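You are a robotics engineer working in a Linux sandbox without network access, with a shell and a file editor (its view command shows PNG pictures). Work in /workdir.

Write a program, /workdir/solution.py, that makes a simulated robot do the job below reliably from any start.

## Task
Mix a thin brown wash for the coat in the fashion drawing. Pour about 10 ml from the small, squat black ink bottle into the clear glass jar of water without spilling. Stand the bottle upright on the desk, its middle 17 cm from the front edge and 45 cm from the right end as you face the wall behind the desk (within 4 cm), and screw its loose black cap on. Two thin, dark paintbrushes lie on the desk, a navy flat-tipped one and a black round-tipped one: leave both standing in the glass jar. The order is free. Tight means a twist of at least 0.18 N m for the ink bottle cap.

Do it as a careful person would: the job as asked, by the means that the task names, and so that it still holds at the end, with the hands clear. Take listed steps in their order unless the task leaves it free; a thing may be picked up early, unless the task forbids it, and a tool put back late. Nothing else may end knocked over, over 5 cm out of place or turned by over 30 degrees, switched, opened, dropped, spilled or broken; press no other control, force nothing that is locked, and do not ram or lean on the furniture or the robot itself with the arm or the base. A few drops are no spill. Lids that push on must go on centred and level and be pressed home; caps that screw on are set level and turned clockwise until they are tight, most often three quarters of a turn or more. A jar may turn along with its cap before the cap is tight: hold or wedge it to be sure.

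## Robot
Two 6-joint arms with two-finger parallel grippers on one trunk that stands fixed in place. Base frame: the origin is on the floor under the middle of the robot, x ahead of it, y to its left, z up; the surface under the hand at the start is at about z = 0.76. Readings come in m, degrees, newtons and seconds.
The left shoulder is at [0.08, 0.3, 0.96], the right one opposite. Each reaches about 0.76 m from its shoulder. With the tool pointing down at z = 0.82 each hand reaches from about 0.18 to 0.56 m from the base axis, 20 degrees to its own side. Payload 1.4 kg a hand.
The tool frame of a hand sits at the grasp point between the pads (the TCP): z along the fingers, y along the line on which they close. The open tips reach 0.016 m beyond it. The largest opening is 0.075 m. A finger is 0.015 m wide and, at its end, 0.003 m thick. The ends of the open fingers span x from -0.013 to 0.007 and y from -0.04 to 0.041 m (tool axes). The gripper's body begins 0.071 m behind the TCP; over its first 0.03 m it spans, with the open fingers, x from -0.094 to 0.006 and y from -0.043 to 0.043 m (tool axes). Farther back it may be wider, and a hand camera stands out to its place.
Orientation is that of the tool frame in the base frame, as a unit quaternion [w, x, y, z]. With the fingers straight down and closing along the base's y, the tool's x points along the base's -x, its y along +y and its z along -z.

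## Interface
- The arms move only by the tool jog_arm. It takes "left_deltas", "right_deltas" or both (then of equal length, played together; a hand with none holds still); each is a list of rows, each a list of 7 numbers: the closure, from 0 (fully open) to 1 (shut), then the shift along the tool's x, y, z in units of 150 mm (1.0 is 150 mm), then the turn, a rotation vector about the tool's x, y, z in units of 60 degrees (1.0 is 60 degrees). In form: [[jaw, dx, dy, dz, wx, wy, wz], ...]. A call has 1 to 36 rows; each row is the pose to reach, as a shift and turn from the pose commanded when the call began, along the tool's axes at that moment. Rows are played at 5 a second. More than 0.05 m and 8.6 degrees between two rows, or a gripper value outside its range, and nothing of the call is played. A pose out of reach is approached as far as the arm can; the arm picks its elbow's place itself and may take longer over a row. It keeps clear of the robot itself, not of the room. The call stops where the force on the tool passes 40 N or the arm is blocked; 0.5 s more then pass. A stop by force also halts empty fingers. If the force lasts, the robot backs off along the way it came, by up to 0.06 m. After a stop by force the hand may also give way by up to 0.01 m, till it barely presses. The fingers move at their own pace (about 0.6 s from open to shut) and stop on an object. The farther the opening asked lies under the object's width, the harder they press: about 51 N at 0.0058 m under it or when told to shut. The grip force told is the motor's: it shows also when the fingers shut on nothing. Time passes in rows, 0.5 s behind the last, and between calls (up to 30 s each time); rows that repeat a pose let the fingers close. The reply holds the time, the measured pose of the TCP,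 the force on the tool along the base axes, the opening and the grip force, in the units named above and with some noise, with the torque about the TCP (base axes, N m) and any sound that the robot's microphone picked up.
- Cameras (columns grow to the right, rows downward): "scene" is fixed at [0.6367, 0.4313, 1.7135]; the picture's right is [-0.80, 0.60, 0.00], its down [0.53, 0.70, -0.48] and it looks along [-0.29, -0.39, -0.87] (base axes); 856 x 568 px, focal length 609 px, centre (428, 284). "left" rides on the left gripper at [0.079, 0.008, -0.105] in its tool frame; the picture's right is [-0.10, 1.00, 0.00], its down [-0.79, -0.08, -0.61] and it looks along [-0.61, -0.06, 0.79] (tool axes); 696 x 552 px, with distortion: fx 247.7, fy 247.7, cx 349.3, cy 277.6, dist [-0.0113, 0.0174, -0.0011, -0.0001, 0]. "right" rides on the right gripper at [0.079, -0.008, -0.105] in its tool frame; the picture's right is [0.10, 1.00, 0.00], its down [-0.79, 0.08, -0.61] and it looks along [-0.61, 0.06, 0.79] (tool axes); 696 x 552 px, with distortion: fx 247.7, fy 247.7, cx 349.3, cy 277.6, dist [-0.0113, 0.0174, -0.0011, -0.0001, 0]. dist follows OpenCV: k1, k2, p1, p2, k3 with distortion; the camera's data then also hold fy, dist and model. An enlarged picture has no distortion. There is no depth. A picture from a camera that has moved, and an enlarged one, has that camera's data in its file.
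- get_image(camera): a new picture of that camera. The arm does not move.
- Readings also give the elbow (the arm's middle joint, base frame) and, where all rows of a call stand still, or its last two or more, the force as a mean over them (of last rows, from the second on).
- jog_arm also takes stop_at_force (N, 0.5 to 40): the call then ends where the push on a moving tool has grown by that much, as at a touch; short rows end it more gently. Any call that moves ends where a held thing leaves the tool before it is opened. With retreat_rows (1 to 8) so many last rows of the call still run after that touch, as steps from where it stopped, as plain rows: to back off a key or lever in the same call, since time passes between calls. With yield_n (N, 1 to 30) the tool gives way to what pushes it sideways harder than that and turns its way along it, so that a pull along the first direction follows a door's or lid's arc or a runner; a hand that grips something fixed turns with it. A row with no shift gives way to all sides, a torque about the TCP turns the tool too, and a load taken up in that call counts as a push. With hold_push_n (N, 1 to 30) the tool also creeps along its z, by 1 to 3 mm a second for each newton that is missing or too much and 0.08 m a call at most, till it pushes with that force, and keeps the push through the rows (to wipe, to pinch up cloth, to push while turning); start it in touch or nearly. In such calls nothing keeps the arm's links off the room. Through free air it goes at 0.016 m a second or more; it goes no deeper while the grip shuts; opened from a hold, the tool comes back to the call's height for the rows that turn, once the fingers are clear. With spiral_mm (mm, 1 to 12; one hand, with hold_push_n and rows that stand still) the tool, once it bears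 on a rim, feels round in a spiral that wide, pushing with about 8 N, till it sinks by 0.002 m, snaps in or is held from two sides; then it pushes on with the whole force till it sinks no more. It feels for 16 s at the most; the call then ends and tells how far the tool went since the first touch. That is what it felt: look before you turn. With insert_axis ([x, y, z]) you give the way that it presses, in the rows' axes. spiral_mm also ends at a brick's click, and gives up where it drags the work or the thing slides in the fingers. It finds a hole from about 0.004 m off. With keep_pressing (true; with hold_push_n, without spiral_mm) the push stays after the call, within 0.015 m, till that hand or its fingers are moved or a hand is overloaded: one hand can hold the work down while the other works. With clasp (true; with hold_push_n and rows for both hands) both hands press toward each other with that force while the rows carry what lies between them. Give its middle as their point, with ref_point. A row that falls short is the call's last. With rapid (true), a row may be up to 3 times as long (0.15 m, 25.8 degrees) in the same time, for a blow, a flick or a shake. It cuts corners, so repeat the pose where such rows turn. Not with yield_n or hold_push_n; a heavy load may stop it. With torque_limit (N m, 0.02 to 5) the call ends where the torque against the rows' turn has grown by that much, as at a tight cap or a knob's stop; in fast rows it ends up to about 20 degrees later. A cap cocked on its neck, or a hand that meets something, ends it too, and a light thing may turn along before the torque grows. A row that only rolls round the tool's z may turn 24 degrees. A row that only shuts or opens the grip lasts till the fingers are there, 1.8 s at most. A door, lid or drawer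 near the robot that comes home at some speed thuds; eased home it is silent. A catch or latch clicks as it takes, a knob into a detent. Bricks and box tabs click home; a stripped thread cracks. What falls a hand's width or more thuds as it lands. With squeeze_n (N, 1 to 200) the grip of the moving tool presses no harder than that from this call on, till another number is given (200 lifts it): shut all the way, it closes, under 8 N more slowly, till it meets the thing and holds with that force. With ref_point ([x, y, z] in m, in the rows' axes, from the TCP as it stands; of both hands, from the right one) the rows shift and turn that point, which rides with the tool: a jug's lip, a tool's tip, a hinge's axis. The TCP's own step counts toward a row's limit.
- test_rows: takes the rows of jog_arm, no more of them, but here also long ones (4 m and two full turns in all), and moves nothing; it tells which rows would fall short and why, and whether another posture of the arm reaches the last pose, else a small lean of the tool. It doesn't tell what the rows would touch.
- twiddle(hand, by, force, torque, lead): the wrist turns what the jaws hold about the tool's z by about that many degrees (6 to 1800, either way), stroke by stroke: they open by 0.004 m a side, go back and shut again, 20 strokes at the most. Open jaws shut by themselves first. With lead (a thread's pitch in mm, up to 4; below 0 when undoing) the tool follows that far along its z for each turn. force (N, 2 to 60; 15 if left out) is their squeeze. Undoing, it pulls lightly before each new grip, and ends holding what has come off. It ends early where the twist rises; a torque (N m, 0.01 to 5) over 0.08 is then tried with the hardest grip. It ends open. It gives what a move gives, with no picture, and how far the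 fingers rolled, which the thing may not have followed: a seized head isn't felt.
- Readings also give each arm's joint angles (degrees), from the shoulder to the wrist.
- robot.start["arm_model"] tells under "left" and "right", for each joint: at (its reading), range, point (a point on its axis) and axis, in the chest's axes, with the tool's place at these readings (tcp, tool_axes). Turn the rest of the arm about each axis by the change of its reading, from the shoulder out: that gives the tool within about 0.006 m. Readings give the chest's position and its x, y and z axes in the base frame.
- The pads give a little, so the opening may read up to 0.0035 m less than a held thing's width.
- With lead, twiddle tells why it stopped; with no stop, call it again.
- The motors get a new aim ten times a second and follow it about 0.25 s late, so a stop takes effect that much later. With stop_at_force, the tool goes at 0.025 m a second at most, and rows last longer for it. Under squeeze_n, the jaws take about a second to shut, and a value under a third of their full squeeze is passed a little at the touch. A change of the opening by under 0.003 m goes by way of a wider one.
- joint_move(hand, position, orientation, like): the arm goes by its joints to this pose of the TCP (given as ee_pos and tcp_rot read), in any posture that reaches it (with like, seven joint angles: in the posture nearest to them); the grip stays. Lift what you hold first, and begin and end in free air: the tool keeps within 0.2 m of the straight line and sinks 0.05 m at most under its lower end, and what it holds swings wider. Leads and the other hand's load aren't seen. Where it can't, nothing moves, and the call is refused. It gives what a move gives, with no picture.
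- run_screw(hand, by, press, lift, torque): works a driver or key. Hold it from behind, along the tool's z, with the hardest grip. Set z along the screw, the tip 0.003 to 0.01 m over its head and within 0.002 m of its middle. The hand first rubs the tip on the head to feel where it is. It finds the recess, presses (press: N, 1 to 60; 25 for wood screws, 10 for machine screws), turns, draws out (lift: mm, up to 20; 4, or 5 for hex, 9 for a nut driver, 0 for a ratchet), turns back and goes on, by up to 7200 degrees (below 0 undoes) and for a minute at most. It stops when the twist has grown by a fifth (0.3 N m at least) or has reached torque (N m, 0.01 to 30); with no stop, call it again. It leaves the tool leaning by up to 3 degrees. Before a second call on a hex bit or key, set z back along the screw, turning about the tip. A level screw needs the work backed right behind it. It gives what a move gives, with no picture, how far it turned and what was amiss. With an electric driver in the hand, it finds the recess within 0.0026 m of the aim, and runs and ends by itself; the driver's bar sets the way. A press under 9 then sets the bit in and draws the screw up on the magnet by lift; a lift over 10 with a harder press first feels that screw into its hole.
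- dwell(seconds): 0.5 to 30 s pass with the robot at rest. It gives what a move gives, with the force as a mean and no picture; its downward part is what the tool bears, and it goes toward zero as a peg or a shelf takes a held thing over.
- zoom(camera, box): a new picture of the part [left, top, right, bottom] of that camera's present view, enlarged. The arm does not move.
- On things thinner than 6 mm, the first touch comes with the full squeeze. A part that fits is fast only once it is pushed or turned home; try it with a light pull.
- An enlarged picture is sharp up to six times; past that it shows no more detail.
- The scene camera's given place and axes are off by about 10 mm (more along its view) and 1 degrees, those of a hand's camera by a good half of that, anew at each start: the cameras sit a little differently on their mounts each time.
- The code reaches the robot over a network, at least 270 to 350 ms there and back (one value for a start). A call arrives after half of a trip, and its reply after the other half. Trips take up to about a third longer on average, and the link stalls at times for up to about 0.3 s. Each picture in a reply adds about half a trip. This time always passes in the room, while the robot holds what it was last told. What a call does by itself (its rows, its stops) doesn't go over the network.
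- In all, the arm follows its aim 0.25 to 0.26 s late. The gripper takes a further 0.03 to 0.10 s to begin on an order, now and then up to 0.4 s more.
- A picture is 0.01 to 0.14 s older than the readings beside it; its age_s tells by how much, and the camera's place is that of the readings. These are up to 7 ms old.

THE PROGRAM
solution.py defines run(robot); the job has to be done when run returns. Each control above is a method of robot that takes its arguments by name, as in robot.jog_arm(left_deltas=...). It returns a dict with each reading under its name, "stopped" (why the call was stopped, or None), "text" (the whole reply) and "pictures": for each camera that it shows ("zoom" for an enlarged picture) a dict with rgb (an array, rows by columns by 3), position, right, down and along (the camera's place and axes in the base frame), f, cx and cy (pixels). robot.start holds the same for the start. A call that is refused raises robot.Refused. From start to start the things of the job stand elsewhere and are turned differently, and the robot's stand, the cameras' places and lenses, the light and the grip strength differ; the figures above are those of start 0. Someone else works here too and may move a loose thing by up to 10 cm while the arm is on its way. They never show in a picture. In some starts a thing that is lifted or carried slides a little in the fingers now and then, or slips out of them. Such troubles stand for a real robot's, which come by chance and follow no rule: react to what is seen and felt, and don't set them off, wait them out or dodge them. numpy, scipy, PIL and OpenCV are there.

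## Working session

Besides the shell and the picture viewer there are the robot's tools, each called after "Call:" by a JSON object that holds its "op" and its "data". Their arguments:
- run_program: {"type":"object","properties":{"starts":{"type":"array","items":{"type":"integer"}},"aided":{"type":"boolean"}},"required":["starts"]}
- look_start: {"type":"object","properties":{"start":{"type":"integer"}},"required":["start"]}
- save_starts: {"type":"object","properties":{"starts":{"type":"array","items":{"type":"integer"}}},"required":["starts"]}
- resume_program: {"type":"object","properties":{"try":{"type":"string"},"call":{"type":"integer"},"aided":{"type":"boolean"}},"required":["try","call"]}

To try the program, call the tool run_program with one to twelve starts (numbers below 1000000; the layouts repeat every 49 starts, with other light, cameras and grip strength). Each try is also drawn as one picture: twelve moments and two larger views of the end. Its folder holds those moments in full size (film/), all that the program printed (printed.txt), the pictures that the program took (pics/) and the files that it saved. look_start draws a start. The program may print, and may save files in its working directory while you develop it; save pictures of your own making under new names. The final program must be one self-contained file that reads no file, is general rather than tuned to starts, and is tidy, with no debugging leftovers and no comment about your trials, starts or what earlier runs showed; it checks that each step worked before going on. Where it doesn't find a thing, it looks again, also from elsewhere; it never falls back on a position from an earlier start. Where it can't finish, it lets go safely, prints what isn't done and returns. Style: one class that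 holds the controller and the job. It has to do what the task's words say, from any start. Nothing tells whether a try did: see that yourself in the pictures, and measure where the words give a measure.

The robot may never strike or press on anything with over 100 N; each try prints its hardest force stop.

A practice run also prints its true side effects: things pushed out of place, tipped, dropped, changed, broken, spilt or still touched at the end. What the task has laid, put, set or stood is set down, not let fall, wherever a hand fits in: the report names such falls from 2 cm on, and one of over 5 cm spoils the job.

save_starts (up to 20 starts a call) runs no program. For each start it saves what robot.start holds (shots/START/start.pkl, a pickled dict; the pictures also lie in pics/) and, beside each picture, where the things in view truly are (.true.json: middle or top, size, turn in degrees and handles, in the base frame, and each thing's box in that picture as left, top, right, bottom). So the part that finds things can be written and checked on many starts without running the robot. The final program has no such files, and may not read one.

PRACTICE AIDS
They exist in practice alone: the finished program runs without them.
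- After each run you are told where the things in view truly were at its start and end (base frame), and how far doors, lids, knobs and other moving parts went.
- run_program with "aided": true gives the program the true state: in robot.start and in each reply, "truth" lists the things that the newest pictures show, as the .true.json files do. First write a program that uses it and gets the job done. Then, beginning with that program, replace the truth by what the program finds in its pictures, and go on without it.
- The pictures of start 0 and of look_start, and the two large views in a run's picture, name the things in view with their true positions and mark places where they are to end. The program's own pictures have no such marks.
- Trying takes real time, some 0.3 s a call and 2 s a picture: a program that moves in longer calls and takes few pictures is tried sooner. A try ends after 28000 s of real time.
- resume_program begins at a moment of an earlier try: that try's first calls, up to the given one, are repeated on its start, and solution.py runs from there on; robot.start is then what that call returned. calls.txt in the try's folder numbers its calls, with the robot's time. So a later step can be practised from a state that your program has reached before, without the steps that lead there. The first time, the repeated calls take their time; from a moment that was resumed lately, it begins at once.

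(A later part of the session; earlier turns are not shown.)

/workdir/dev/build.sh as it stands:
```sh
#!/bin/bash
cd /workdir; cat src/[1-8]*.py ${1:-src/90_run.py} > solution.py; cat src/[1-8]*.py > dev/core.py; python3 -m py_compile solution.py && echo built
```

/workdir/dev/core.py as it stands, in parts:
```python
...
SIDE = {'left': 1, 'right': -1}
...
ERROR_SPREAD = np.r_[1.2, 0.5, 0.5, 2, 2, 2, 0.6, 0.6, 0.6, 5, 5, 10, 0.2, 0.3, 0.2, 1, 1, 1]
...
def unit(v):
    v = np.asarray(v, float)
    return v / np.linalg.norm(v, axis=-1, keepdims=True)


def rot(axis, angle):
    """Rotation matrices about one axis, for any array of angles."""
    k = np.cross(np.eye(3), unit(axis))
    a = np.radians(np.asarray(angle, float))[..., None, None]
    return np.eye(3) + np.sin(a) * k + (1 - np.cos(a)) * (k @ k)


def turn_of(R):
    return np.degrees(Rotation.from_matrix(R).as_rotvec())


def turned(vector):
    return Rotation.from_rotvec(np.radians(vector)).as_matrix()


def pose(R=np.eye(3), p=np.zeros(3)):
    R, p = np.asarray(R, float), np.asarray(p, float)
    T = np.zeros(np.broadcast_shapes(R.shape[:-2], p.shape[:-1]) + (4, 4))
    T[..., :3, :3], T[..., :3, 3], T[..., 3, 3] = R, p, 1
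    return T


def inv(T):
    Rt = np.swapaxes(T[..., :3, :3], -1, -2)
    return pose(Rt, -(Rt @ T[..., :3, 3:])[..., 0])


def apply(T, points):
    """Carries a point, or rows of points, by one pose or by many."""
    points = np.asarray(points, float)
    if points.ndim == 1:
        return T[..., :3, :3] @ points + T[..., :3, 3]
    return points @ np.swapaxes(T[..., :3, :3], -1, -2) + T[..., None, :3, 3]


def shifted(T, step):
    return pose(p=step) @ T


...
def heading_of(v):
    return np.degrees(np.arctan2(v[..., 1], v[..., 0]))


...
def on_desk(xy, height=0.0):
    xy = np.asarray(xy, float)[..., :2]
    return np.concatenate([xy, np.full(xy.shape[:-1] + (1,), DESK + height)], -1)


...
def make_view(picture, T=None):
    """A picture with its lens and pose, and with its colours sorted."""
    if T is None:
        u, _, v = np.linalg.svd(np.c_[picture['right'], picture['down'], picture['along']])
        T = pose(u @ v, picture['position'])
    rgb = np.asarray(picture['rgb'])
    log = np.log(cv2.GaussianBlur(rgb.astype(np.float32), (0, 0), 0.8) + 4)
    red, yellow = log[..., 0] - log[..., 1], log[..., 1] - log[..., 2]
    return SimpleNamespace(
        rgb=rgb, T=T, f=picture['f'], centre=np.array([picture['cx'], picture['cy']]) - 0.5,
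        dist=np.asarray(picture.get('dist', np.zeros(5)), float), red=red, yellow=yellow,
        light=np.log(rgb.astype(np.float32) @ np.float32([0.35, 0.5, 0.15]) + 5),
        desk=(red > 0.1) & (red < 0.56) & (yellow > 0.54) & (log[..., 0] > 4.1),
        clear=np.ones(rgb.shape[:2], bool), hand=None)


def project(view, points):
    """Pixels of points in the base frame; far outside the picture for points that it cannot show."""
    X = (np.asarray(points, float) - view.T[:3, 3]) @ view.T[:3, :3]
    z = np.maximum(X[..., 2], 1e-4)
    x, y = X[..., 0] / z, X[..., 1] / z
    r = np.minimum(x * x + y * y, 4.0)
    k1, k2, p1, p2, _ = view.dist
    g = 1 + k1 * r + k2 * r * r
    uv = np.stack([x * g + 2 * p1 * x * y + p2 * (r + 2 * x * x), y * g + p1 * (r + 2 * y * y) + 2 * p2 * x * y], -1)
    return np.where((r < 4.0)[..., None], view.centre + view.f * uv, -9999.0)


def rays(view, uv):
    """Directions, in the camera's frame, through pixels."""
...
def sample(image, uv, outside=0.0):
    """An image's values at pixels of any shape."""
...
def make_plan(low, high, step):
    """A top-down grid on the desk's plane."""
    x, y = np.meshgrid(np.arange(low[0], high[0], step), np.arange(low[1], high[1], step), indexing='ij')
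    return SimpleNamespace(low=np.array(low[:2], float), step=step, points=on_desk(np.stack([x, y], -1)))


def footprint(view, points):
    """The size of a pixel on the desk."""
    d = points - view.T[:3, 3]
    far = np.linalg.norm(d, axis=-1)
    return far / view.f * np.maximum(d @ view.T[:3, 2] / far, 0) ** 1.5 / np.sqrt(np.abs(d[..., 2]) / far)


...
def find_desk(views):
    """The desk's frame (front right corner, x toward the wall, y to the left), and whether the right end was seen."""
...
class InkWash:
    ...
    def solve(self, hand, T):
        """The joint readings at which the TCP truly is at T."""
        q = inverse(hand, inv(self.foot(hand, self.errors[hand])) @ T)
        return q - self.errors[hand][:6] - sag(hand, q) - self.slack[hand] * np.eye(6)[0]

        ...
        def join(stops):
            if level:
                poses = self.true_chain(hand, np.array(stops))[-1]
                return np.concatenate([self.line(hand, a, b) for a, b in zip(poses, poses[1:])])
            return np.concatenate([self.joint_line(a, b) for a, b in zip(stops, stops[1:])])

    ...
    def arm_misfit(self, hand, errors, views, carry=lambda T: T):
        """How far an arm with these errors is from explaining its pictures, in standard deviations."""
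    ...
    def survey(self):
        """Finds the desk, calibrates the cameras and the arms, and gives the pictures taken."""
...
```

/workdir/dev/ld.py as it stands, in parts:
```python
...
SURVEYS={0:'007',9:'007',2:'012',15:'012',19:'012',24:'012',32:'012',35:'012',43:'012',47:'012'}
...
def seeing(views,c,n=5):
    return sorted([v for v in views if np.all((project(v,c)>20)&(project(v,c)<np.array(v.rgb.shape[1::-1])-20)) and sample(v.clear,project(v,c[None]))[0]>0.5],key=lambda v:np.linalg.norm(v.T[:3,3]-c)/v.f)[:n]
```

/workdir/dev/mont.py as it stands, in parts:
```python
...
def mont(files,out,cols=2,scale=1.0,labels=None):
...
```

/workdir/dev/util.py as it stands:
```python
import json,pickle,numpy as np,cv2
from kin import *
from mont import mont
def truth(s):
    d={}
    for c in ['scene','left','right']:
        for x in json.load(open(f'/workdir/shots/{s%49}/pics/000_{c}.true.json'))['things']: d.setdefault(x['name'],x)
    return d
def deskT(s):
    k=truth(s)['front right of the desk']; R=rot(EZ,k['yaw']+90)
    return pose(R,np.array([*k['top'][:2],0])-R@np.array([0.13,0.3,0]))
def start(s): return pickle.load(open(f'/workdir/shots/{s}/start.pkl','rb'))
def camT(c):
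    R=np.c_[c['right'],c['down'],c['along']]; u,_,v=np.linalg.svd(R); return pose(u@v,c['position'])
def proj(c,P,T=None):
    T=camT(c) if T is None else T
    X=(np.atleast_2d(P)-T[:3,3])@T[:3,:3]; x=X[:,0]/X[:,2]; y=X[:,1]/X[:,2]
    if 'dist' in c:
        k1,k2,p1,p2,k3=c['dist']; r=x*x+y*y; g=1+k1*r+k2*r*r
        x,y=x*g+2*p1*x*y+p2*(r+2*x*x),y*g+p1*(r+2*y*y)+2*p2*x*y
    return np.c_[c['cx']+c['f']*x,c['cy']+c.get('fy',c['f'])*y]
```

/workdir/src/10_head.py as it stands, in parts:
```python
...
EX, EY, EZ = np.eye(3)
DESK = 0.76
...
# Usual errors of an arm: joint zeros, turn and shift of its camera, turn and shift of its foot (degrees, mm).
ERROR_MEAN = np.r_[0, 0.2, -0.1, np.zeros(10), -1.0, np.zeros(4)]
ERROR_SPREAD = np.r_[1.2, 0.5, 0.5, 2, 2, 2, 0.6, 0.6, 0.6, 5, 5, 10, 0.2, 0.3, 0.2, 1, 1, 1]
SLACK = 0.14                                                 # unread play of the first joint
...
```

View /workdir/view/a.png

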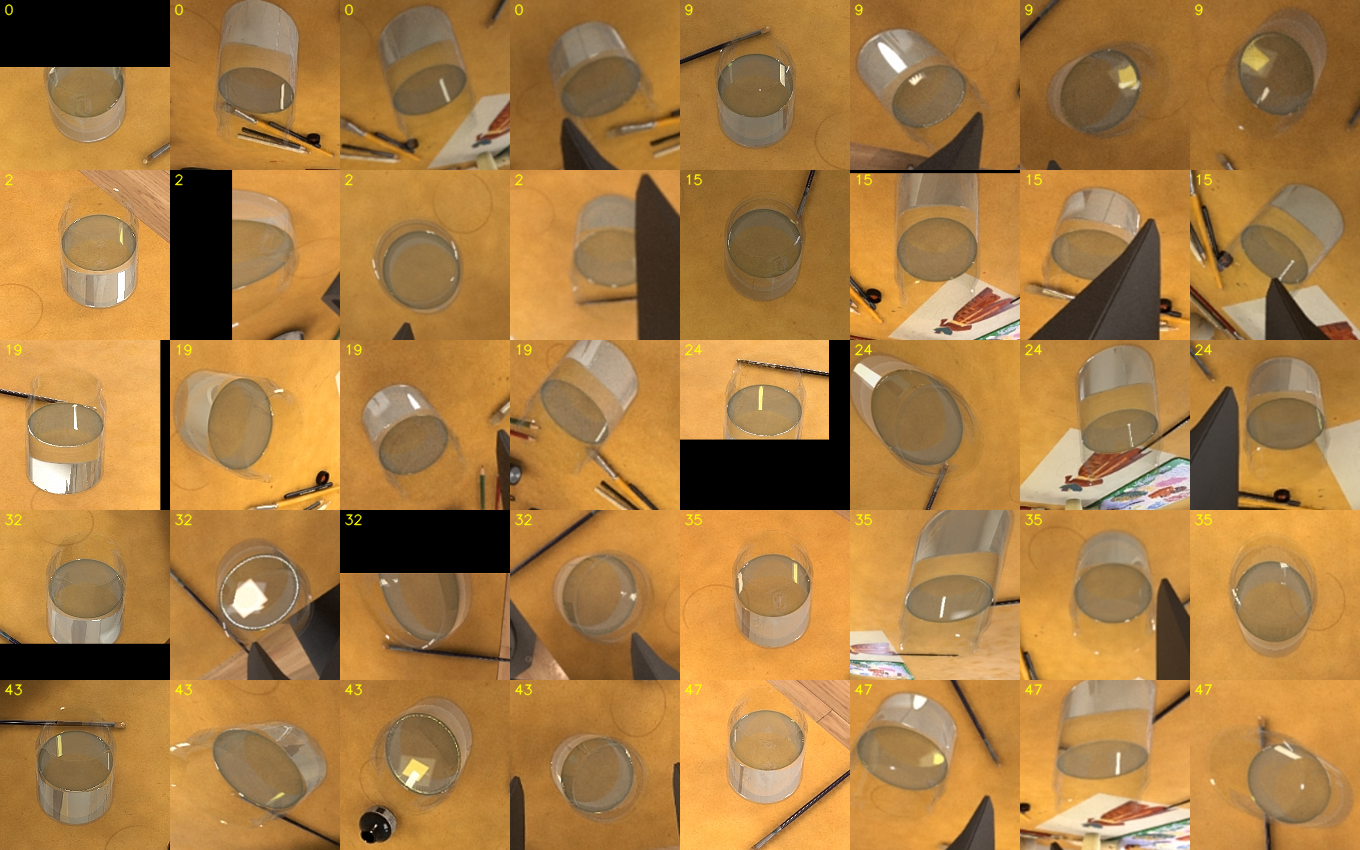

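```bash
cd /workdir && cat > /tmp/a.py <<'E'
from ld import *
import core
sp=ERROR_SPREAD.copy(); sp[15:]=15; sp[12:15]=1; sp[1:3]=1
core.ERROR_SPREAD=sp
rows=[]
for s in SURVEYS:
    job,ex=survey(s); D=deskT(s)
    E,ok=find_desk([ex['whole']]+ex['tiles']+ex['views']); G=D@inv(E)
    c=on_desk((0.4,0,0))
    def carry(x,T):
        T=G@T; return pose(T[...,:3,:3],c+(1+x[0]/1000)*(T[...,:3,3]-c))
    def mis(x): return np.concatenate([x[:1]/20]+[job.arm_misfit(h,e,[v for v in job.fixes if v.hand==h],lambda T:carry(x,T)) for h,e in zip(SIDE,np.split(x[1:],2))])
    x=least_squares(mis,np.r_[0,job.errors['left'],job.errors['right']],max_nfev=20).x
    for h,e in zip(SIDE,np.split(x[1:],2)):
        m=job.arm_misfit(h,e,[v for v in job.fixes if v.hand==h],lambda T:carry(x,T))
        print(s,h[0],np.round(e,1),'rms %.2f'%np.sqrt(np.mean(m[18:-4]**2)),'sc %.1f'%x[0]); rows.append(e)
print(np.mean(rows,0)); print(np.std(rows,0))
E
dev/py /tmp/a.py
```

```text
0 l [ 0.2 -0.2 -0.7 -1.7  1.   0.6 -0.3  0.4 -0.  -2.7 -3.2  9.2 -0.1 -0.7  0.1 -9.8 -0.9 -3.3] rms 0.83 sc -0.2
0 r [ -0.3   0.    0.9  -4.1  -1.3  -0.2  -0.2  -0.3   0.1  -1.6  -4.8   0.9  -0.1  -0.9  -0.2 -12.3  -2.2   4.2] rms 1.06 sc -0.2
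9 l [ -0.   -0.3  -0.2  -2.7   0.9   0.4  -0.6   0.1  -0.1   3.2   3.6 -10.7   0.3  -0.8  -0.   -4.7  -0.8  -0.9] rms 0.90 sc 0.3
9 r [ 0.2  0.2 -0.2  0.3  0.6  1.6  0.1 -0.   0.7 -1.4  1.  13.6 -0.1 -1.2  0.1  7.3 -4.8 -2. ] rms 0.90 sc 0.3
2 l [-0.2 -0.1 -0.3  1.6 -1.6 -0.7  0.1  0.2  0.2 -3.2  6.2 -2.6 -0.1 -0.8 -0.1  7.5 -3.6 -3.6] rms 0.65 sc -0.8
2 r [-0.4  0.1 -0.3  1.9 -2.  -0.3 -0.5  0.3  0.2 -3.4 -3.   6.7 -0.1 -1.2 -0.3  8.1 -2.4 -4.6] rms 0.85 sc -0.8
15 l [-0.3 -0.3 -0.6 -0.6 -2.  -2.1  0.4  0.1 -0.  -0.3  5.6 -1.6 -0.2 -0.6 -0.2 -5.1 -5.4 -3.3] rms 0.78 sc -0.6
15 r [-0.6 -0.1 -0.6  1.1 -3.4 -3.9 -0.1 -0.   0.2 -4.8 -0.7 -4.3 -0.4 -0.8 -0.4  3.1 -3.3 -4.1] rms 0.75 sc -0.6
19 l [ 0.2 -0.4 -0.9 -0.5  1.2 -0.9 -0.   0.3 -0.2  3.1  0.7  8.2  0.2 -0.7  0.1 -4.6 -0.1 -5.3] rms 0.94 sc -0.9
19 r [ 0.6 -0.6 -0.3  3.8  3.3 -0.8  0.1 -0.1 -0.3  1.5 -8.8  9.1  0.2 -0.4  0.4 15.6  0.5 -5.3] rms 0.81 sc -0.9
24 l [ 0.2 -0.1  0.1 -0.5  0.7  2.6 -0.1 -0.1  0.2  6.8  3.6 -7.5  0.1 -1.   0.1 -1.  -5.2 -1.4] rms 0.79 sc 0.4
24 r [  0.2  -0.2  -1.3  -3.1   0.5  -0.9  -0.6   0.2  -0.7  -6.9  -1.4  -1.4  -0.1  -0.6   0.1 -16.7  -5.5  -3.3] rms 1.12 sc 0.4
32 l [  0.2   0.2  -0.5  -2.4   0.6  -2.9   0.2   0.2  -0.1   3.6   6.5  10.    0.4  -1.1   0.2 -15.3  -3.2  -0.5] rms 1.10 sc 0.0
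32 r [  0.1   0.4  -0.3  -2.2   0.5  -1.1  -0.3  -0.6   0.4  -0.5   2.8  14.9   0.2  -1.3   0.1 -12.6  -4.2  -1.4] rms 0.74 sc 0.0
35 l [-0.1  0.4  0.  -0.1 -0.2  0.6  0.4 -0.  -0.1 -1.6  2.4  3.2 -0.1 -1.5 -0.1  1.8 -1.5 -2.8] rms 0.81 sc -0.7
35 r [-0.2 -0.1  0.2 -0.5 -0.7 -1.5  0.1  0.3 -0.3  7.  -6.  -4.2 -0.1 -1.  -0.1  0.  -0.4 -1.7] rms 0.86 sc -0.7
43 l [ 0.3 -0.4 -0.2 -1.6  0.7  1.1 -0.  -0.1  0.  -3.7  6.2 -8.9  0.1 -0.6  0.2 -4.3 -5.4 -1.3] rms 0.83 sc -0.5
43 r [ 0.2 -0.3  0.3  3.2 -0.   3.4  0.6 -0.1  0.5  0.4 -1.7  3.7  0.  -0.9  0.2 19.6 -6.6 -4.8] rms 0.79 sc -0.5
47 l [ 0.1 -0.3 -0.8 -0.   1.   0.5 -0.4 -0.4 -0.1 -6.1 -9.7  7.   0.1 -0.5  0.1 -3.9 -1.2 -3.7] rms 1.06 sc -0.8
47 r [-0.1 -0.1  0.1  6.2 -0.  -2.9 -0.6 -0.5 -0.1  7.9 -1.4 -7.5  0.  -1.  -0.1 25.6  2.2 -7.4] rms 1.39 sc -0.8
[ 0.019 -0.107 -0.273 -0.096 -0.017 -0.365 -0.08  -0.015  0.023 -0.135 -0.109  1.884  0.028 -0.878  0.014 -0.097 -2.694 -2.828]
[ 0.283  0.266  0.464  2.471  1.449  1.784  0.342  0.27   0.298  4.186  4.727  7.563  0.175  0.285  0.198 11.167  2.335  2.364]
```

```bash
cd /workdir && python3 - <<'E'
p='src/10_head.py'; s=open(p).read()
s=s.replace("ERROR_MEAN = np.r_[0, 0.2, -0.1, np.zeros(10), -1.0, np.zeros(4)]","ERROR_MEAN = np.r_[0, -0.1, -0.2, np.zeros(10), -0.9, 0, 0, 0, -2.5]")
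s=s.replace("ERROR_SPREAD = np.r_[1.2, 0.5, 0.5, 2, 2, 2, 0.6, 0.6, 0.6, 5, 5, 10, 0.2, 0.3, 0.2, 1, 1, 1]","ERROR_SPREAD = np.r_[0.35, 0.35, 0.55, 2.8, 2, 2, 0.5, 0.5, 0.5, 5, 5, 9, 0.2, 0.3, 0.2, 12, 2, 3]")
open(p,'w').write(s)
E
dev/build.sh dev/empty.py
cat >> dev/ld.py <<'E'
def gauge(s,ex):
    E,ok=find_desk([ex['whole']]+ex['tiles']+ex['views']); return shifted(E,E[:3,:3]@(0,0.0025,0))@inv(deskT(s))
E
cat > /tmp/a.py <<'E'
from ld import *
ims=[];lab=[]
for s in (0,15,19,32):
    job,ex=survey(s); t=truth(s); G=gauge(s,ex)
    for n in ('navy flat brush','black round brush')+(('navy fine liner','charcoal pencil') if s==0 else ()):
        c=apply(G,np.array(t[n]['centre'])); a=rot(EZ,t[n]['yaw']-90)[:,0]@G[:3,:3].T; b=np.cross(EZ,a)
        for v in seeing(ex['tiles'],c,1)+seeing(ex['views'],c,1):
            uu,vv=np.meshgrid(np.arange(-0.115,0.115,0.00033),np.arange(-0.015,0.015,0.00033))
            ims.append(sample(v.rgb,project(v,c+uu[...,None]*a+vv[...,None]*b))[...,::-1].astype(np.uint8)); lab.append(f'{s} {n}')
mont(ims,'view/a.png',2,labels=lab)
E
dev/py /tmp/a.py
```

```text
builtTraceback (most recent call last):
  File "/tmp/a.py", line 6, in <module>
    c=apply(G,np.array(t[n]['centre'])); a=rot(EZ,t[n]['yaw']-90)[:,0]@G[:3,:3].T; b=np.cross(EZ,a)
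                       ~^^^
KeyError: 'charcoal pencil'
```

View /workdir/view/a.png

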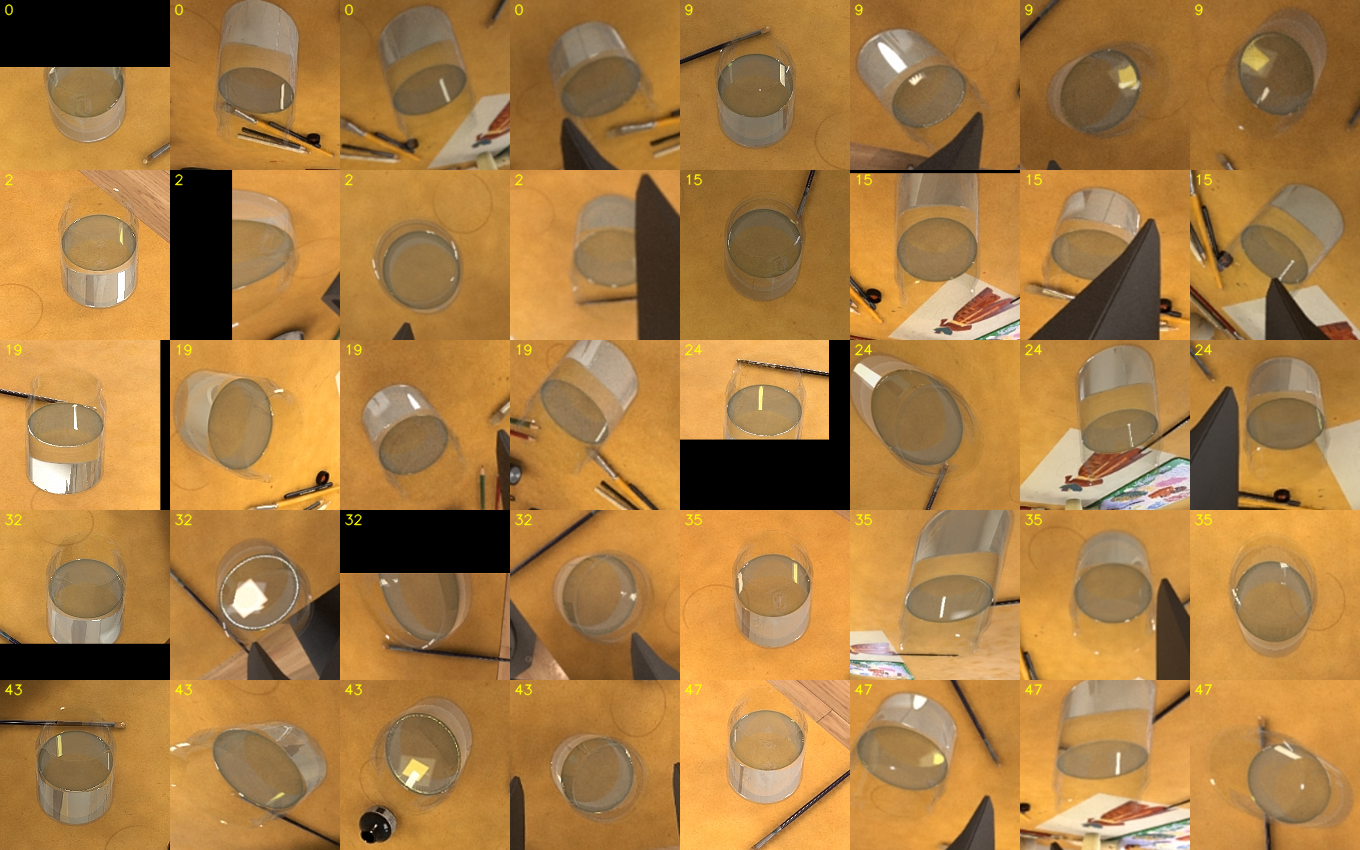

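```bash
cd /workdir && cat >> dev/ld.py <<'E'
_truth=truth
def truth(s):
    t=_truth(s); D=deskT(s); yaw=turn_of(D[:3,:3])[2]
    for n,c,a in (('ink bottle cap',(0.414,0.642,0.766),-90),('navy flat brush',(0.069,0.67,0.763),-90),('black round brush',(0.23,0.87,0.763),90),
                  ('navy fine liner',(0.406,0.61,0.765),-48),('charcoal pencil',(0.428,0.568,0.764),-37)):
        t.setdefault(n,dict(centre=apply(D,np.array(c)),yaw=a+yaw))
    return t
E
dev/py /tmp/a.py
```

```text
(no output)
```

View /workdir/view/a.png

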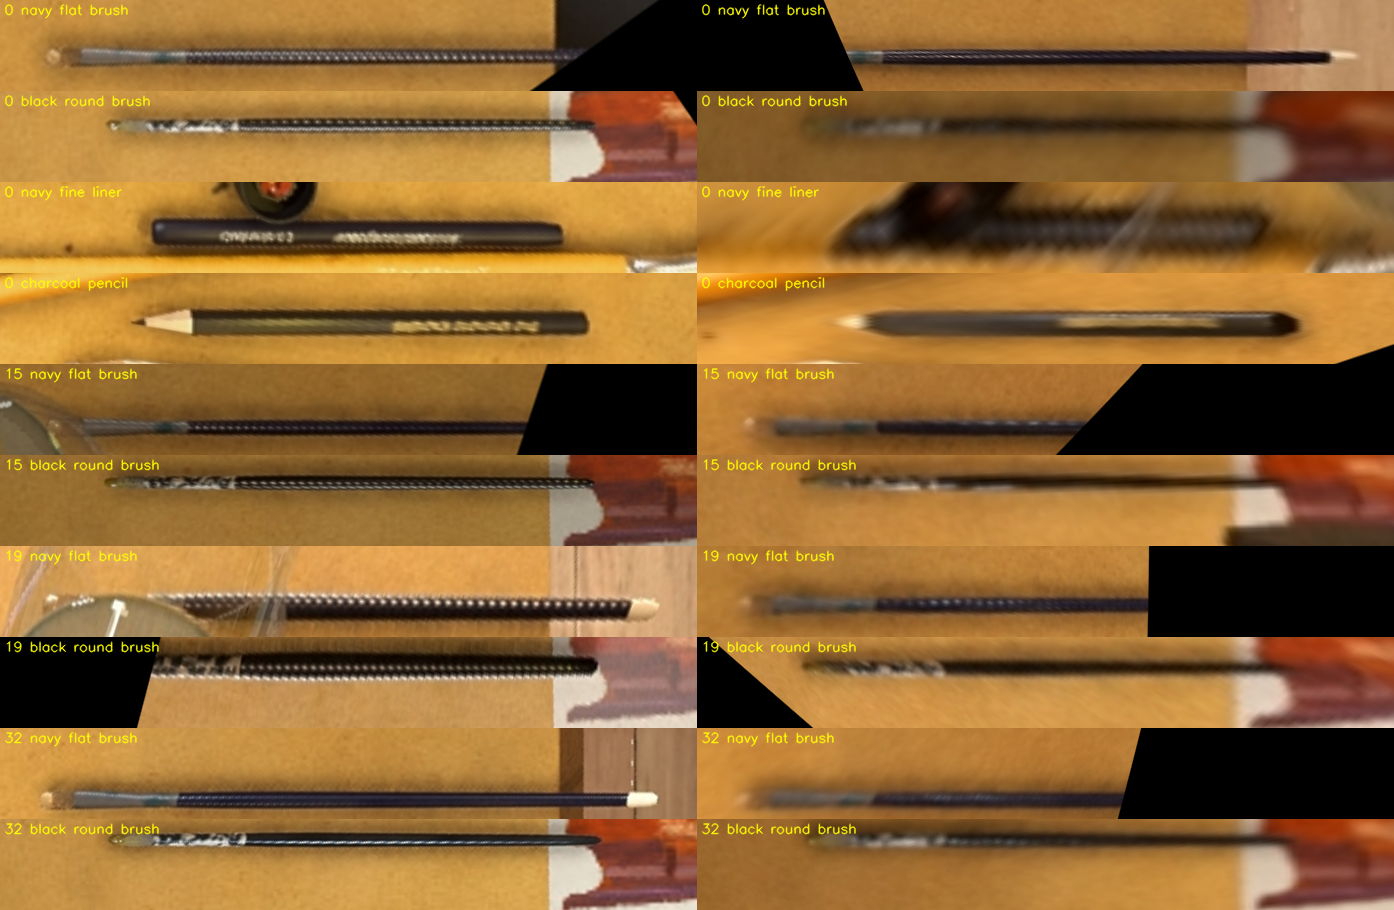

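```bash
cd /workdir && python3 - <<'E'
p='src/30_vision.py'; s=open(p).read()
old=s[s.index("    rgb = np.asarray(picture['rgb'])"):s.index("def project(")]
s=s.replace(old,'''    rgb = np.asarray(picture['rgb'])
    log = np.log(cv2.GaussianBlur(rgb.astype(np.float32), (0, 0), 0.8) + 4)
    red, yellow = log[..., 0] - log[..., 1], log[..., 1] - log[..., 2]
    desk = (red > 0.1) & (red < 0.56) & (yellow > 0.54) & (log[..., 0] > 4.1)
    grey = rgb.astype(np.float32) @ np.float32([0.35, 0.5, 0.15]) + 5
    bright = grey / desk_level(grey, desk, np.percentile(grey, 70))
    pale = 1 - yellow / desk_level(yellow, desk, 0.75)
    return SimpleNamespace(
        rgb=rgb, T=T, f=picture['f'], centre=np.array([picture['cx'], picture['cy']]) - 0.5,
        dist=np.asarray(picture.get('dist', np.zeros(5)), float), hand=None, clear=np.ones(rgb.shape[:2], bool),
        desk=desk, light=np.log(grey), bright=bright, dark=np.clip((0.8 - bright) / 0.5, 0, 1), red=red,
        pale=pale, watery=np.clip(pale / 0.3, 0, 1) * np.clip((0.8 - pale) / 0.15, 0, 1) * (bright > 0.5))


def desk_level(image, desk, default):
    """The value that an image has on the bare desk around each pixel."""
    usual = np.median(image[desk]) if desk.mean() > 0.01 else default
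    mask = desk.astype(np.float32)
    total, count = (cv2.GaussianBlur(cv2.resize(a, None, fx=0.125, fy=0.125, interpolation=cv2.INTER_AREA), (0, 0), 5)
                    for a in (image * mask, mask))
    return cv2.resize((total + 0.03 * usual) / (count + 0.03), image.shape[::-1])


''')
open(p,'w').write(s)
p='src/10_head.py'; s=open(p).read()
s+='''
# The things. Turned shapes are (radius, height) from the bottom up; the bottle's is its black part above the label.
BOTTLE = np.array([(0, 24), (22.7, 24), (22.7, 27), (21.5, 30), (18.5, 33.5), (14, 36.3), (10.5, 37.5), (10.5, 48),
                   (0, 48)]) / 1000
CAP = np.array([(0, 0), (12.6, 0), (13.3, 0.7), (13.3, 12), (0, 12)]) / 1000
JAR_RADIUS, JAR_HEIGHT, JAR_MOUTH, JAR_FLOOR, WATER_RADIUS = 0.04, 0.108, 0.031, 0.007, 0.0375
# From the tip of the bristles: where the ferrule begins, where the dark handle begins and ends, the whole length.
BRUSHES = {'black brush': (0.012, 0.043, 0.16, 0.16), 'navy brush': (0.01, 0.045, 0.192, 0.201)}
'''
open(p,'w').write(s)
E
cat > src/42_things.py <<'E'


def pixel_size(view, points):
    return np.linalg.norm(points - view.T[:3, 3], axis=-1) / view.f


def shown(view, points, posts=()):
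    """Whether a view shows points: within the picture, not behind an arm and not behind one of the posts."""
    seen = sample(view.clear, project(view, points)) > 0.99
    for centre, radius, top in posts:
        ray = view.T[:3, 3] - points
        share = ((centre - points)[..., :2] * ray[..., :2]).sum(-1) / (ray[..., :2] ** 2).sum(-1)
        share = np.clip(share, 0, np.maximum((top - points[..., 2]) / np.maximum(ray[..., 2], 1e-3), 0))
        seen &= np.linalg.norm((points + share[..., None] * ray - centre)[..., :2], axis=-1) > radius
    return seen


def from_above(views, plan, height, names, posts=()):
    """The views' images on a level plane, averaged by their sharpness there, and where any view shows it."""
    points = plan.points + height * EZ
    total, count = np.zeros((len(names),) + points.shape[:2], np.float32), np.zeros(points.shape[:2], np.float32)
    for view in views:
        inside = np.argwhere(sample(view.clear, project(view, points[::8, ::8])) > 0)
        if not len(inside):
            continue
        part = tuple(slice(max(8 * a - 8, 0), 8 * b + 9) for a, b in zip(inside.min(0), inside.max(0)))
        p = points[part]
        steep = unit(view.T[:3, 3] - p)[..., 2]
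        weight = shown(view, p, posts) * (steep > 0.3) * steep ** 2 / (footprint(view, p) * 1000 + 0.7) ** 2
        uv = project(view, p)
        count[part] += weight
        for image, name in zip(total, names):
            image[part] += weight * sample(getattr(view, name), uv)
    return *(total / np.maximum(count, 1e-6)), count > 0.01


def ring_mean(image, known, plan, inner, outer):
    """Means over a ring around each cell; zero where too little of the ring is known."""
    cells = np.arange(-int(outer / plan.step), int(outer / plan.step) + 1) * plan.step
    radius = np.hypot(cells[:, None], cells)
    kernel = ((radius >= inner) & (radius <= outer)).astype(np.float32)
    total, count = (cv2.filter2D(a.astype(np.float32), -1, kernel / kernel.sum(), borderType=cv2.BORDER_CONSTANT)
                    for a in (image * known, known))
    return total / np.maximum(count, 0.75)


def peaks(score, plan, least, count=4):
    tops = np.argwhere((score == ndimage.maximum_filter(score, int(0.04 / plan.step))) & (score > least))
    return [plan.points[i, j] for i, j in sorted(tops, key=lambda cell: -score[tuple(cell)])[:count]]


def outline(view, T, profile):
    """Points on the outline of a turned shape at T, and the directions that lead out of it across the view."""
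    eye = apply(inv(T), view.T[:3, 3])
    out = unit(np.diff(profile, axis=0)[:, ::-1] * (1, -1))
    around = rot(EZ, np.arange(0, 360, 6.0))[:, :, 0]
    facing = out[:, :1] * (around @ eye - profile[:-1, :1]) + out[:, 1:] * (eye[2] - profile[:-1, 1:]) > 0
    convex = out[:-1, 0] * out[1:, 1] - out[:-1, 1] * out[1:, 0] > 0
    i, j = np.nonzero((facing[:-1] != facing[1:]) & convex[:, None])
    parts = [(profile[i + 1], out[i] + out[i + 1], around[j], np.cross(EZ, around[j]))]
    for a, b, n in zip(profile, profile[1:], out):
        cosine = (n @ a - n[1] * eye[2]) / (n[0] * np.hypot(*eye[:2]) + 1e-12)
        for side in (-1, 1) if abs(cosine) < 1 else ():
            way = rot(EZ, heading_of(eye) + side * np.degrees(np.arccos(cosine)))[:, 0]
            places = np.linspace(a, b, 3 + int(np.linalg.norm(b - a) / 0.0013))[1:-1]
            parts.append((places, *(np.tile(v, (len(places), 1)) for v in (n, way, (b - a)[0] * way + (b - a)[1] * EZ))))
    place, normal, way, tangent = (np.concatenate(column) for column in zip(*parts))
    points = place[:, :1] * way + place[:, 1:] * EZ
    across = unit(np.cross(points - eye, tangent))
    across *= np.sign((across * (normal[:, :1] * way + normal[:, 1:] * EZ)).sum(1))[:, None]
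    return apply(T, points), across @ T[:3, :3].T


def edges(view, image, points, across, reach, least):
    """How far along the given directions an image falls most steeply; NaN where it falls by less than least."""
    pixel = np.median(pixel_size(view, points))
    step = max(pixel / 2, reach / 30, 0.00012)
    n = int(reach / step) + 1
    uv = project(view, points[:, None] + np.arange(-n - 4, n + 5)[:, None] * step * across[:, None])
    values = sample(image, uv)
    fall = -ndimage.gaussian_filter1d(values, 1.3, order=1)[:, 3:-3]
    k = 1 + np.argmax(fall[:, 1:-1] * (1 - 0.4 * np.linspace(-1, 1, 2 * n + 1) ** 2), axis=1)
    rows = np.arange(len(k))
    a, b, c = (fall[rows, k + d] for d in (-1, 0, 1))
    offset = (k - n - 1 + np.clip((a - c) / np.minimum(2 * (a - 2 * b + c), -1e-9), -0.5, 0.5)) * step
    visible = sample(view.clear, uv)[rows[:, None], k[:, None] + np.arange(7)].min(1) > 0.99
    return np.where(visible & (values[rows, k] - values[rows, k + 6] > least), offset, np.nan), visible, pixel


def fit_shape(views, T, profile, spread, reach, image='dark', least=0.3):
    """Moves a turned shape onto its outline in the views, by turns and shifts along its own axes whose likely
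    sizes are spread (degrees, mm). Gives its pose and the share of the visible outline that was found."""
    spread, moved, found, total = np.maximum(spread, 1e-4), np.zeros(6), 0, 0
    for scale in (1, 0.6, 0.35, 0.2, 0.2):
        rows, found, total = [], 0, 0
        for view in views:
            if not shown(view, apply(T, [(x, y, profile[-1, 1]) for x, y in 0.01 * np.eye(2)[[0, 1]]] +
                                     [(-0.007, -0.007, profile[0, 1])])).any():
                continue
            points, across = outline(view, T, profile)
            offset, visible, pixel = edges(view, getattr(view, image), points, across, max(reach * scale, 0.0012), least)
            good, noise = ~np.isnan(offset), np.hypot(0.25, 500 * pixel)
            local, way = apply(inv(T), points[good]) * 1000, across[good] @ T[:3, :3]
            rows.append(np.c_[np.radians(np.cross(local, way)), way, offset[good] * 1000] / noise)
            found += (np.abs(offset[good]) < 0.0006 + 0.5 * pixel).sum() / noise
            total += visible.sum() / noise
        if sum(map(len, rows)) < 12:
            return T, 0.0
        rows, x = np.concatenate(rows), np.zeros(6)
        for _ in range(8):
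            miss = rows[:, 6] - rows[:, :6] @ x
            weight = 0.2 / (1 + (miss / max(1.5 * np.median(np.abs(miss)), 0.7)) ** 2) ** 2
            J = rows[:, :6] * weight[:, None]
            x = np.linalg.solve(J.T @ rows[:, :6] + np.diag(spread ** -2.0), J.T @ rows[:, 6] - moved / spread ** 2)
        T, moved = T @ pose(turned(x[:3]), x[3:] / 1000), moved + x
    return T, found / total


def best_shape(views, places, profile, spread, reach, needed, **options):
    fits = [fit_shape(views, pose(p=place), profile, spread, reach, **options) for place in places]
    T, support = max(fits, key=lambda fit: fit[1], default=(None, 0))
    return T[:3, 3] if support > needed else None


def find_bottle(views, plan, posts=()):
    """The foot of the ink bottle: a black dome with desk around it."""
    dark, desk, known = from_above(views, plan, 0.028, ('dark', 'desk'), posts)
    score = np.minimum(ring_mean(dark, known, plan, 0, 0.014), ring_mean(dark, known, plan, 0.014, 0.02))
    score *= 1 - ring_mean(dark, known, plan, 0.028, 0.038)
    score *= np.minimum(ring_mean(desk, known, plan, 0.032, 0.05) / 0.35, 1)
    return best_shape(views, peaks(score, plan, 0.45), BOTTLE, (0, 0, 0, 10, 10, 0), 0.007, 0.5)


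def find_cap(views, plan, posts=()):
    """The foot of the cap: a low black ring."""
    dark, desk, known = from_above(views, plan, 0.007, ('dark', 'desk'), posts)
    score = ring_mean(dark, known, plan, 0.006, 0.0125) * (1 - ring_mean(dark, known, plan, 0.017, 0.023))
    score *= np.minimum(ring_mean(desk, known, plan, 0.018, 0.032) / 0.3, 1)
    return best_shape(views, peaks(score, plan, 0.42), CAP, (0, 0, 0, 10, 10, 0), 0.005, 0.45)


def find_jar(views, plan, level=None):
    """The middle of the water's surface, which is greyer than the desk seen through the glass around it."""
    places = []
    for height in (0.045, 0.06, 0.075) if level is None else (level - DESK,):
        watery, desk, known = from_above(views, plan, height, ('watery', 'desk'))
        score = ring_mean(watery, known, plan, 0, 0.034) * (1 - ring_mean(watery, known, plan, 0.043, 0.065))
        score *= np.minimum(ring_mean(desk, known, plan, 0.05, 0.08) / 0.35, 1)
        places += [place + height * EZ for place in peaks(score, plan, 0.3, 2)]
    surface = np.array([(0, -0.0001), (WATER_RADIUS, -0.0001), (WATER_RADIUS, 0), (0, 0)])
    return best_shape(views, places, surface, (0, 0, 0, 10, 10, 10 if level is None else 0.5), 0.012, 0.35,
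                      image='pale', least=0.06)
E
dev/build.sh dev/empty.py; cat > /tmp/a.py <<'E'
from ld import *
import core,time
def best_shape(views, places, profile, spread, reach, needed, **options):
    fits = [fit_shape(views, pose(p=place), profile, spread, reach, **options) for place in places]
    print('   ',' '.join('%.0f,%.0f,%.1f:%.2f'%(*((T[:3,3]-c)*1000),s) for T,s in fits),end=' |')
    T, support = max(fits, key=lambda fit: fit[1], default=(None, 0))
    return T[:3, 3] if support > needed else None
core.best_shape=best_shape
plan=make_plan((0.1,-0.75),(0.85,0.75),0.002)
for s in SURVEYS:
    job,ex=survey(s); t=truth(s); G=gauge(s,ex); views=ex['tiles']+ex['views']
    for v in views:
        for k,x in vars(make_view(dict(rgb=v.rgb,f=v.f,cx=0,cy=0),v.T)).items():
            if k not in ('centre','dist','clear','hand'): setattr(v,k,x)
    t0=time.time(); print(s,end='')
    for n,f in (('ink bottle',find_bottle),('ink bottle cap',find_cap),('jar of clean water',find_jar)):
        c=on_desk(apply(G,np.array(t[n]['centre']))); f(views,plan)
    print(' %.1fs'%(time.time()-t0))
E
dev/py /tmp/a.py
```

```text
built
0    -1,-4,-0.0:0.77 222,293,-0.0:0.10 |    0,-4,0.0:0.79 72,-439,0.0:0.15 -214,-316,-0.0:0.27 33,-365,-0.0:0.28 |    -1,-5,62.1:0.63 153,696,43.6:0.29 -1,-5,62.1:0.63 -211,670,60.1:0.07 -1,-5,62.2:0.63 -208,667,77.2:0.08 | 3.6s
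9    7,-4,-0.0:0.77 -557,640,-0.0:0.16 |    8,-5,0.0:0.81 -105,393,0.0:0.26 -439,341,-0.0:0.22 -530,430,-0.0:0.13 |    8,-5,62.6:0.56 101,566,36.7:0.21 8,-5,62.6:0.55 104,535,65.2:0.18 8,-5,62.5:0.55 301,-433,84.1:0.07 | 3.4s
2    1,-4,-0.0:0.75 |    2,-4,0.0:0.76 -190,-301,0.0:0.29 -208,-295,0.0:0.28 |    0,-4,63.2:0.61 364,767,41.8:0.18 0,-4,63.2:0.61 -94,663,46.8:0.11 0,-4,63.2:0.62 468,325,65.0:0.18 | 3.3s
15    -0,-5,-0.0:0.79 230,384,-0.0:0.11 |    -0,-5,0.0:0.75 -218,-415,0.0:0.32 5,-354,0.0:0.33 18,-351,-0.0:0.34 |    -253,658,42.2:0.12 -253,569,39.3:0.11 -252,659,62.3:0.15 -251,557,56.9:0.12 -250,662,77.2:0.24 -249,548,73.4:0.13 | 3.0s
19    0,-5,-0.0:0.76 |    1,-5,-0.0:0.78 -58,552,-0.0:0.20 -5,-476,0.0:0.31 10,614,-0.0:0.17 |    358,739,52.5:0.37 0,-5,62.1:0.65 341,716,57.7:0.22 0,-5,62.2:0.65 354,678,61.2:0.10 0,-5,62.2:0.66 | 2.7s
24    1,-6,-0.0:0.73 176,878,0.0:0.08 |    2,-5,0.0:0.82 20,563,0.0:0.16 -414,-456,0.0:0.07 26,-483,-0.0:0.28 |    0,-6,62.0:0.66 129,508,47.6:0.31 0,-6,62.1:0.66 103,484,62.5:0.41 0,-6,62.1:0.66 174,509,87.9:0.37 | 3.1s
32    -5,-8,-0.0:0.75 76,-170,-0.0:0.22 |    -4,-8,0.0:0.84 -341,-117,-0.0:0.27 -349,-99,0.0:0.33 -87,-9,-0.0:0.19 |    -6,-8,62.8:0.62 573,-373,12.4:0.29 -6,-8,62.8:0.62 564,-328,52.0:0.21 -6,-8,62.8:0.62 564,-341,49.9:0.05 | 2.9s
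35    0,-4,-0.0:0.79 |    1,-4,0.0:0.80 -174,-362,0.0:0.30 -81,682,-0.0:0.30 17,-365,0.0:0.29 |    -0,-4,62.6:0.49 127,752,49.0:0.35 -0,-4,62.6:0.49 118,813,45.2:0.38 -0,-4,62.6:0.49 97,771,54.8:0.35 | 3.4s
43    4,-6,-0.0:0.76 -298,193,0.0:0.14 49,197,-0.0:0.20 |    4,-4,0.0:0.81 343,-349,-0.0:0.28 |    351,556,10.9:0.37 5,-7,62.9:0.61 364,516,55.5:0.21 5,-7,63.0:0.61 367,495,77.4:0.18 5,-7,63.0:0.61 | 3.6s
47    -1,-4,-0.0:0.76 250,318,0.0:0.15 |    -0,-4,0.0:0.74 -238,-329,0.0:0.27 -9,-366,0.0:0.28 45,-442,-0.0:0.13 |    -1,-5,62.7:0.58 272,652,57.1:0.42 -1,-5,62.7:0.58 260,696,52.4:0.23 381,691,62.9:0.22 -1,-5,62.7:0.58 | 3.4s
```

```bash
cd /workdir && cat >> dev/ld.py <<'E'
def fatten(v):
    for k,x in vars(make_view(dict(rgb=v.rgb,f=v.f,cx=0,cy=0),v.T)).items():
        if k not in ('centre','dist','clear','hand','T'): setattr(v,k,x)
def gauge(s,ex):
    E,ok=find_desk([ex['whole']]+ex['tiles']+ex['views']); return shifted(E,E[:3,:3]@(0,-0.0025,0))@inv(deskT(s))
E
cat > /tmp/a.py <<'E'
from ld import *
plan=make_plan((0.1,-0.75),(0.85,0.75),0.002)
ims=[]
for s in (15,35):
    job,ex=survey(s); t=truth(s); G=gauge(s,ex); views=ex['tiles']+ex['views']
    w,p,b,known=from_above(views,plan,0.062,('watery','pale','bright'))
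    for a in (w,p): ims.append(cv2.cvtColor((np.clip(a,0,1)*255).astype(np.uint8)[::-1,::-1].copy(),cv2.COLOR_GRAY2BGR))
    c=on_desk(apply(G,np.array(t['jar of clean water']['centre'])),0.062)
    a=np.radians(np.arange(0,360,10))
    for v in seeing(views,c,8):
        uv=project(v,c+0.025*np.c_[np.cos(a),np.sin(a),0*a]); print(s,v.hand,np.median(sample(v.pale,uv)).round(2),np.median(sample(v.bright,uv)).round(2),np.median(sample(v.red,uv)).round(2),np.median(v.red[v.desk]).round(2))
mont(ims,'view/a.png',2,0.9)
E
dev/py /tmp/a.py
```

```text
15 None 0.23 0.91 0.22 0.35
15 None 0.22 0.91 0.22 0.34
15 None 0.25 0.9 0.22 0.32
15 left 0.42 0.82 0.23 0.37
15 left 0.46 0.86 0.24 0.37
15 right 0.5 0.86 0.18 0.35
15 left 0.5 0.87 0.22 0.37
15 right 0.55 0.87 0.15 0.34
35 None 0.36 0.87 0.26 0.38
35 None 0.36 0.87 0.26 0.38
35 None 0.26 0.87 0.26 0.41
35 None 0.35 0.89 0.26 0.36
35 right 0.48 0.83 0.17 0.34
35 right 0.48 0.82 0.21 0.36
35 left 0.38 0.84 0.24 0.34
35 left 0.51 0.83 0.21 0.33
```

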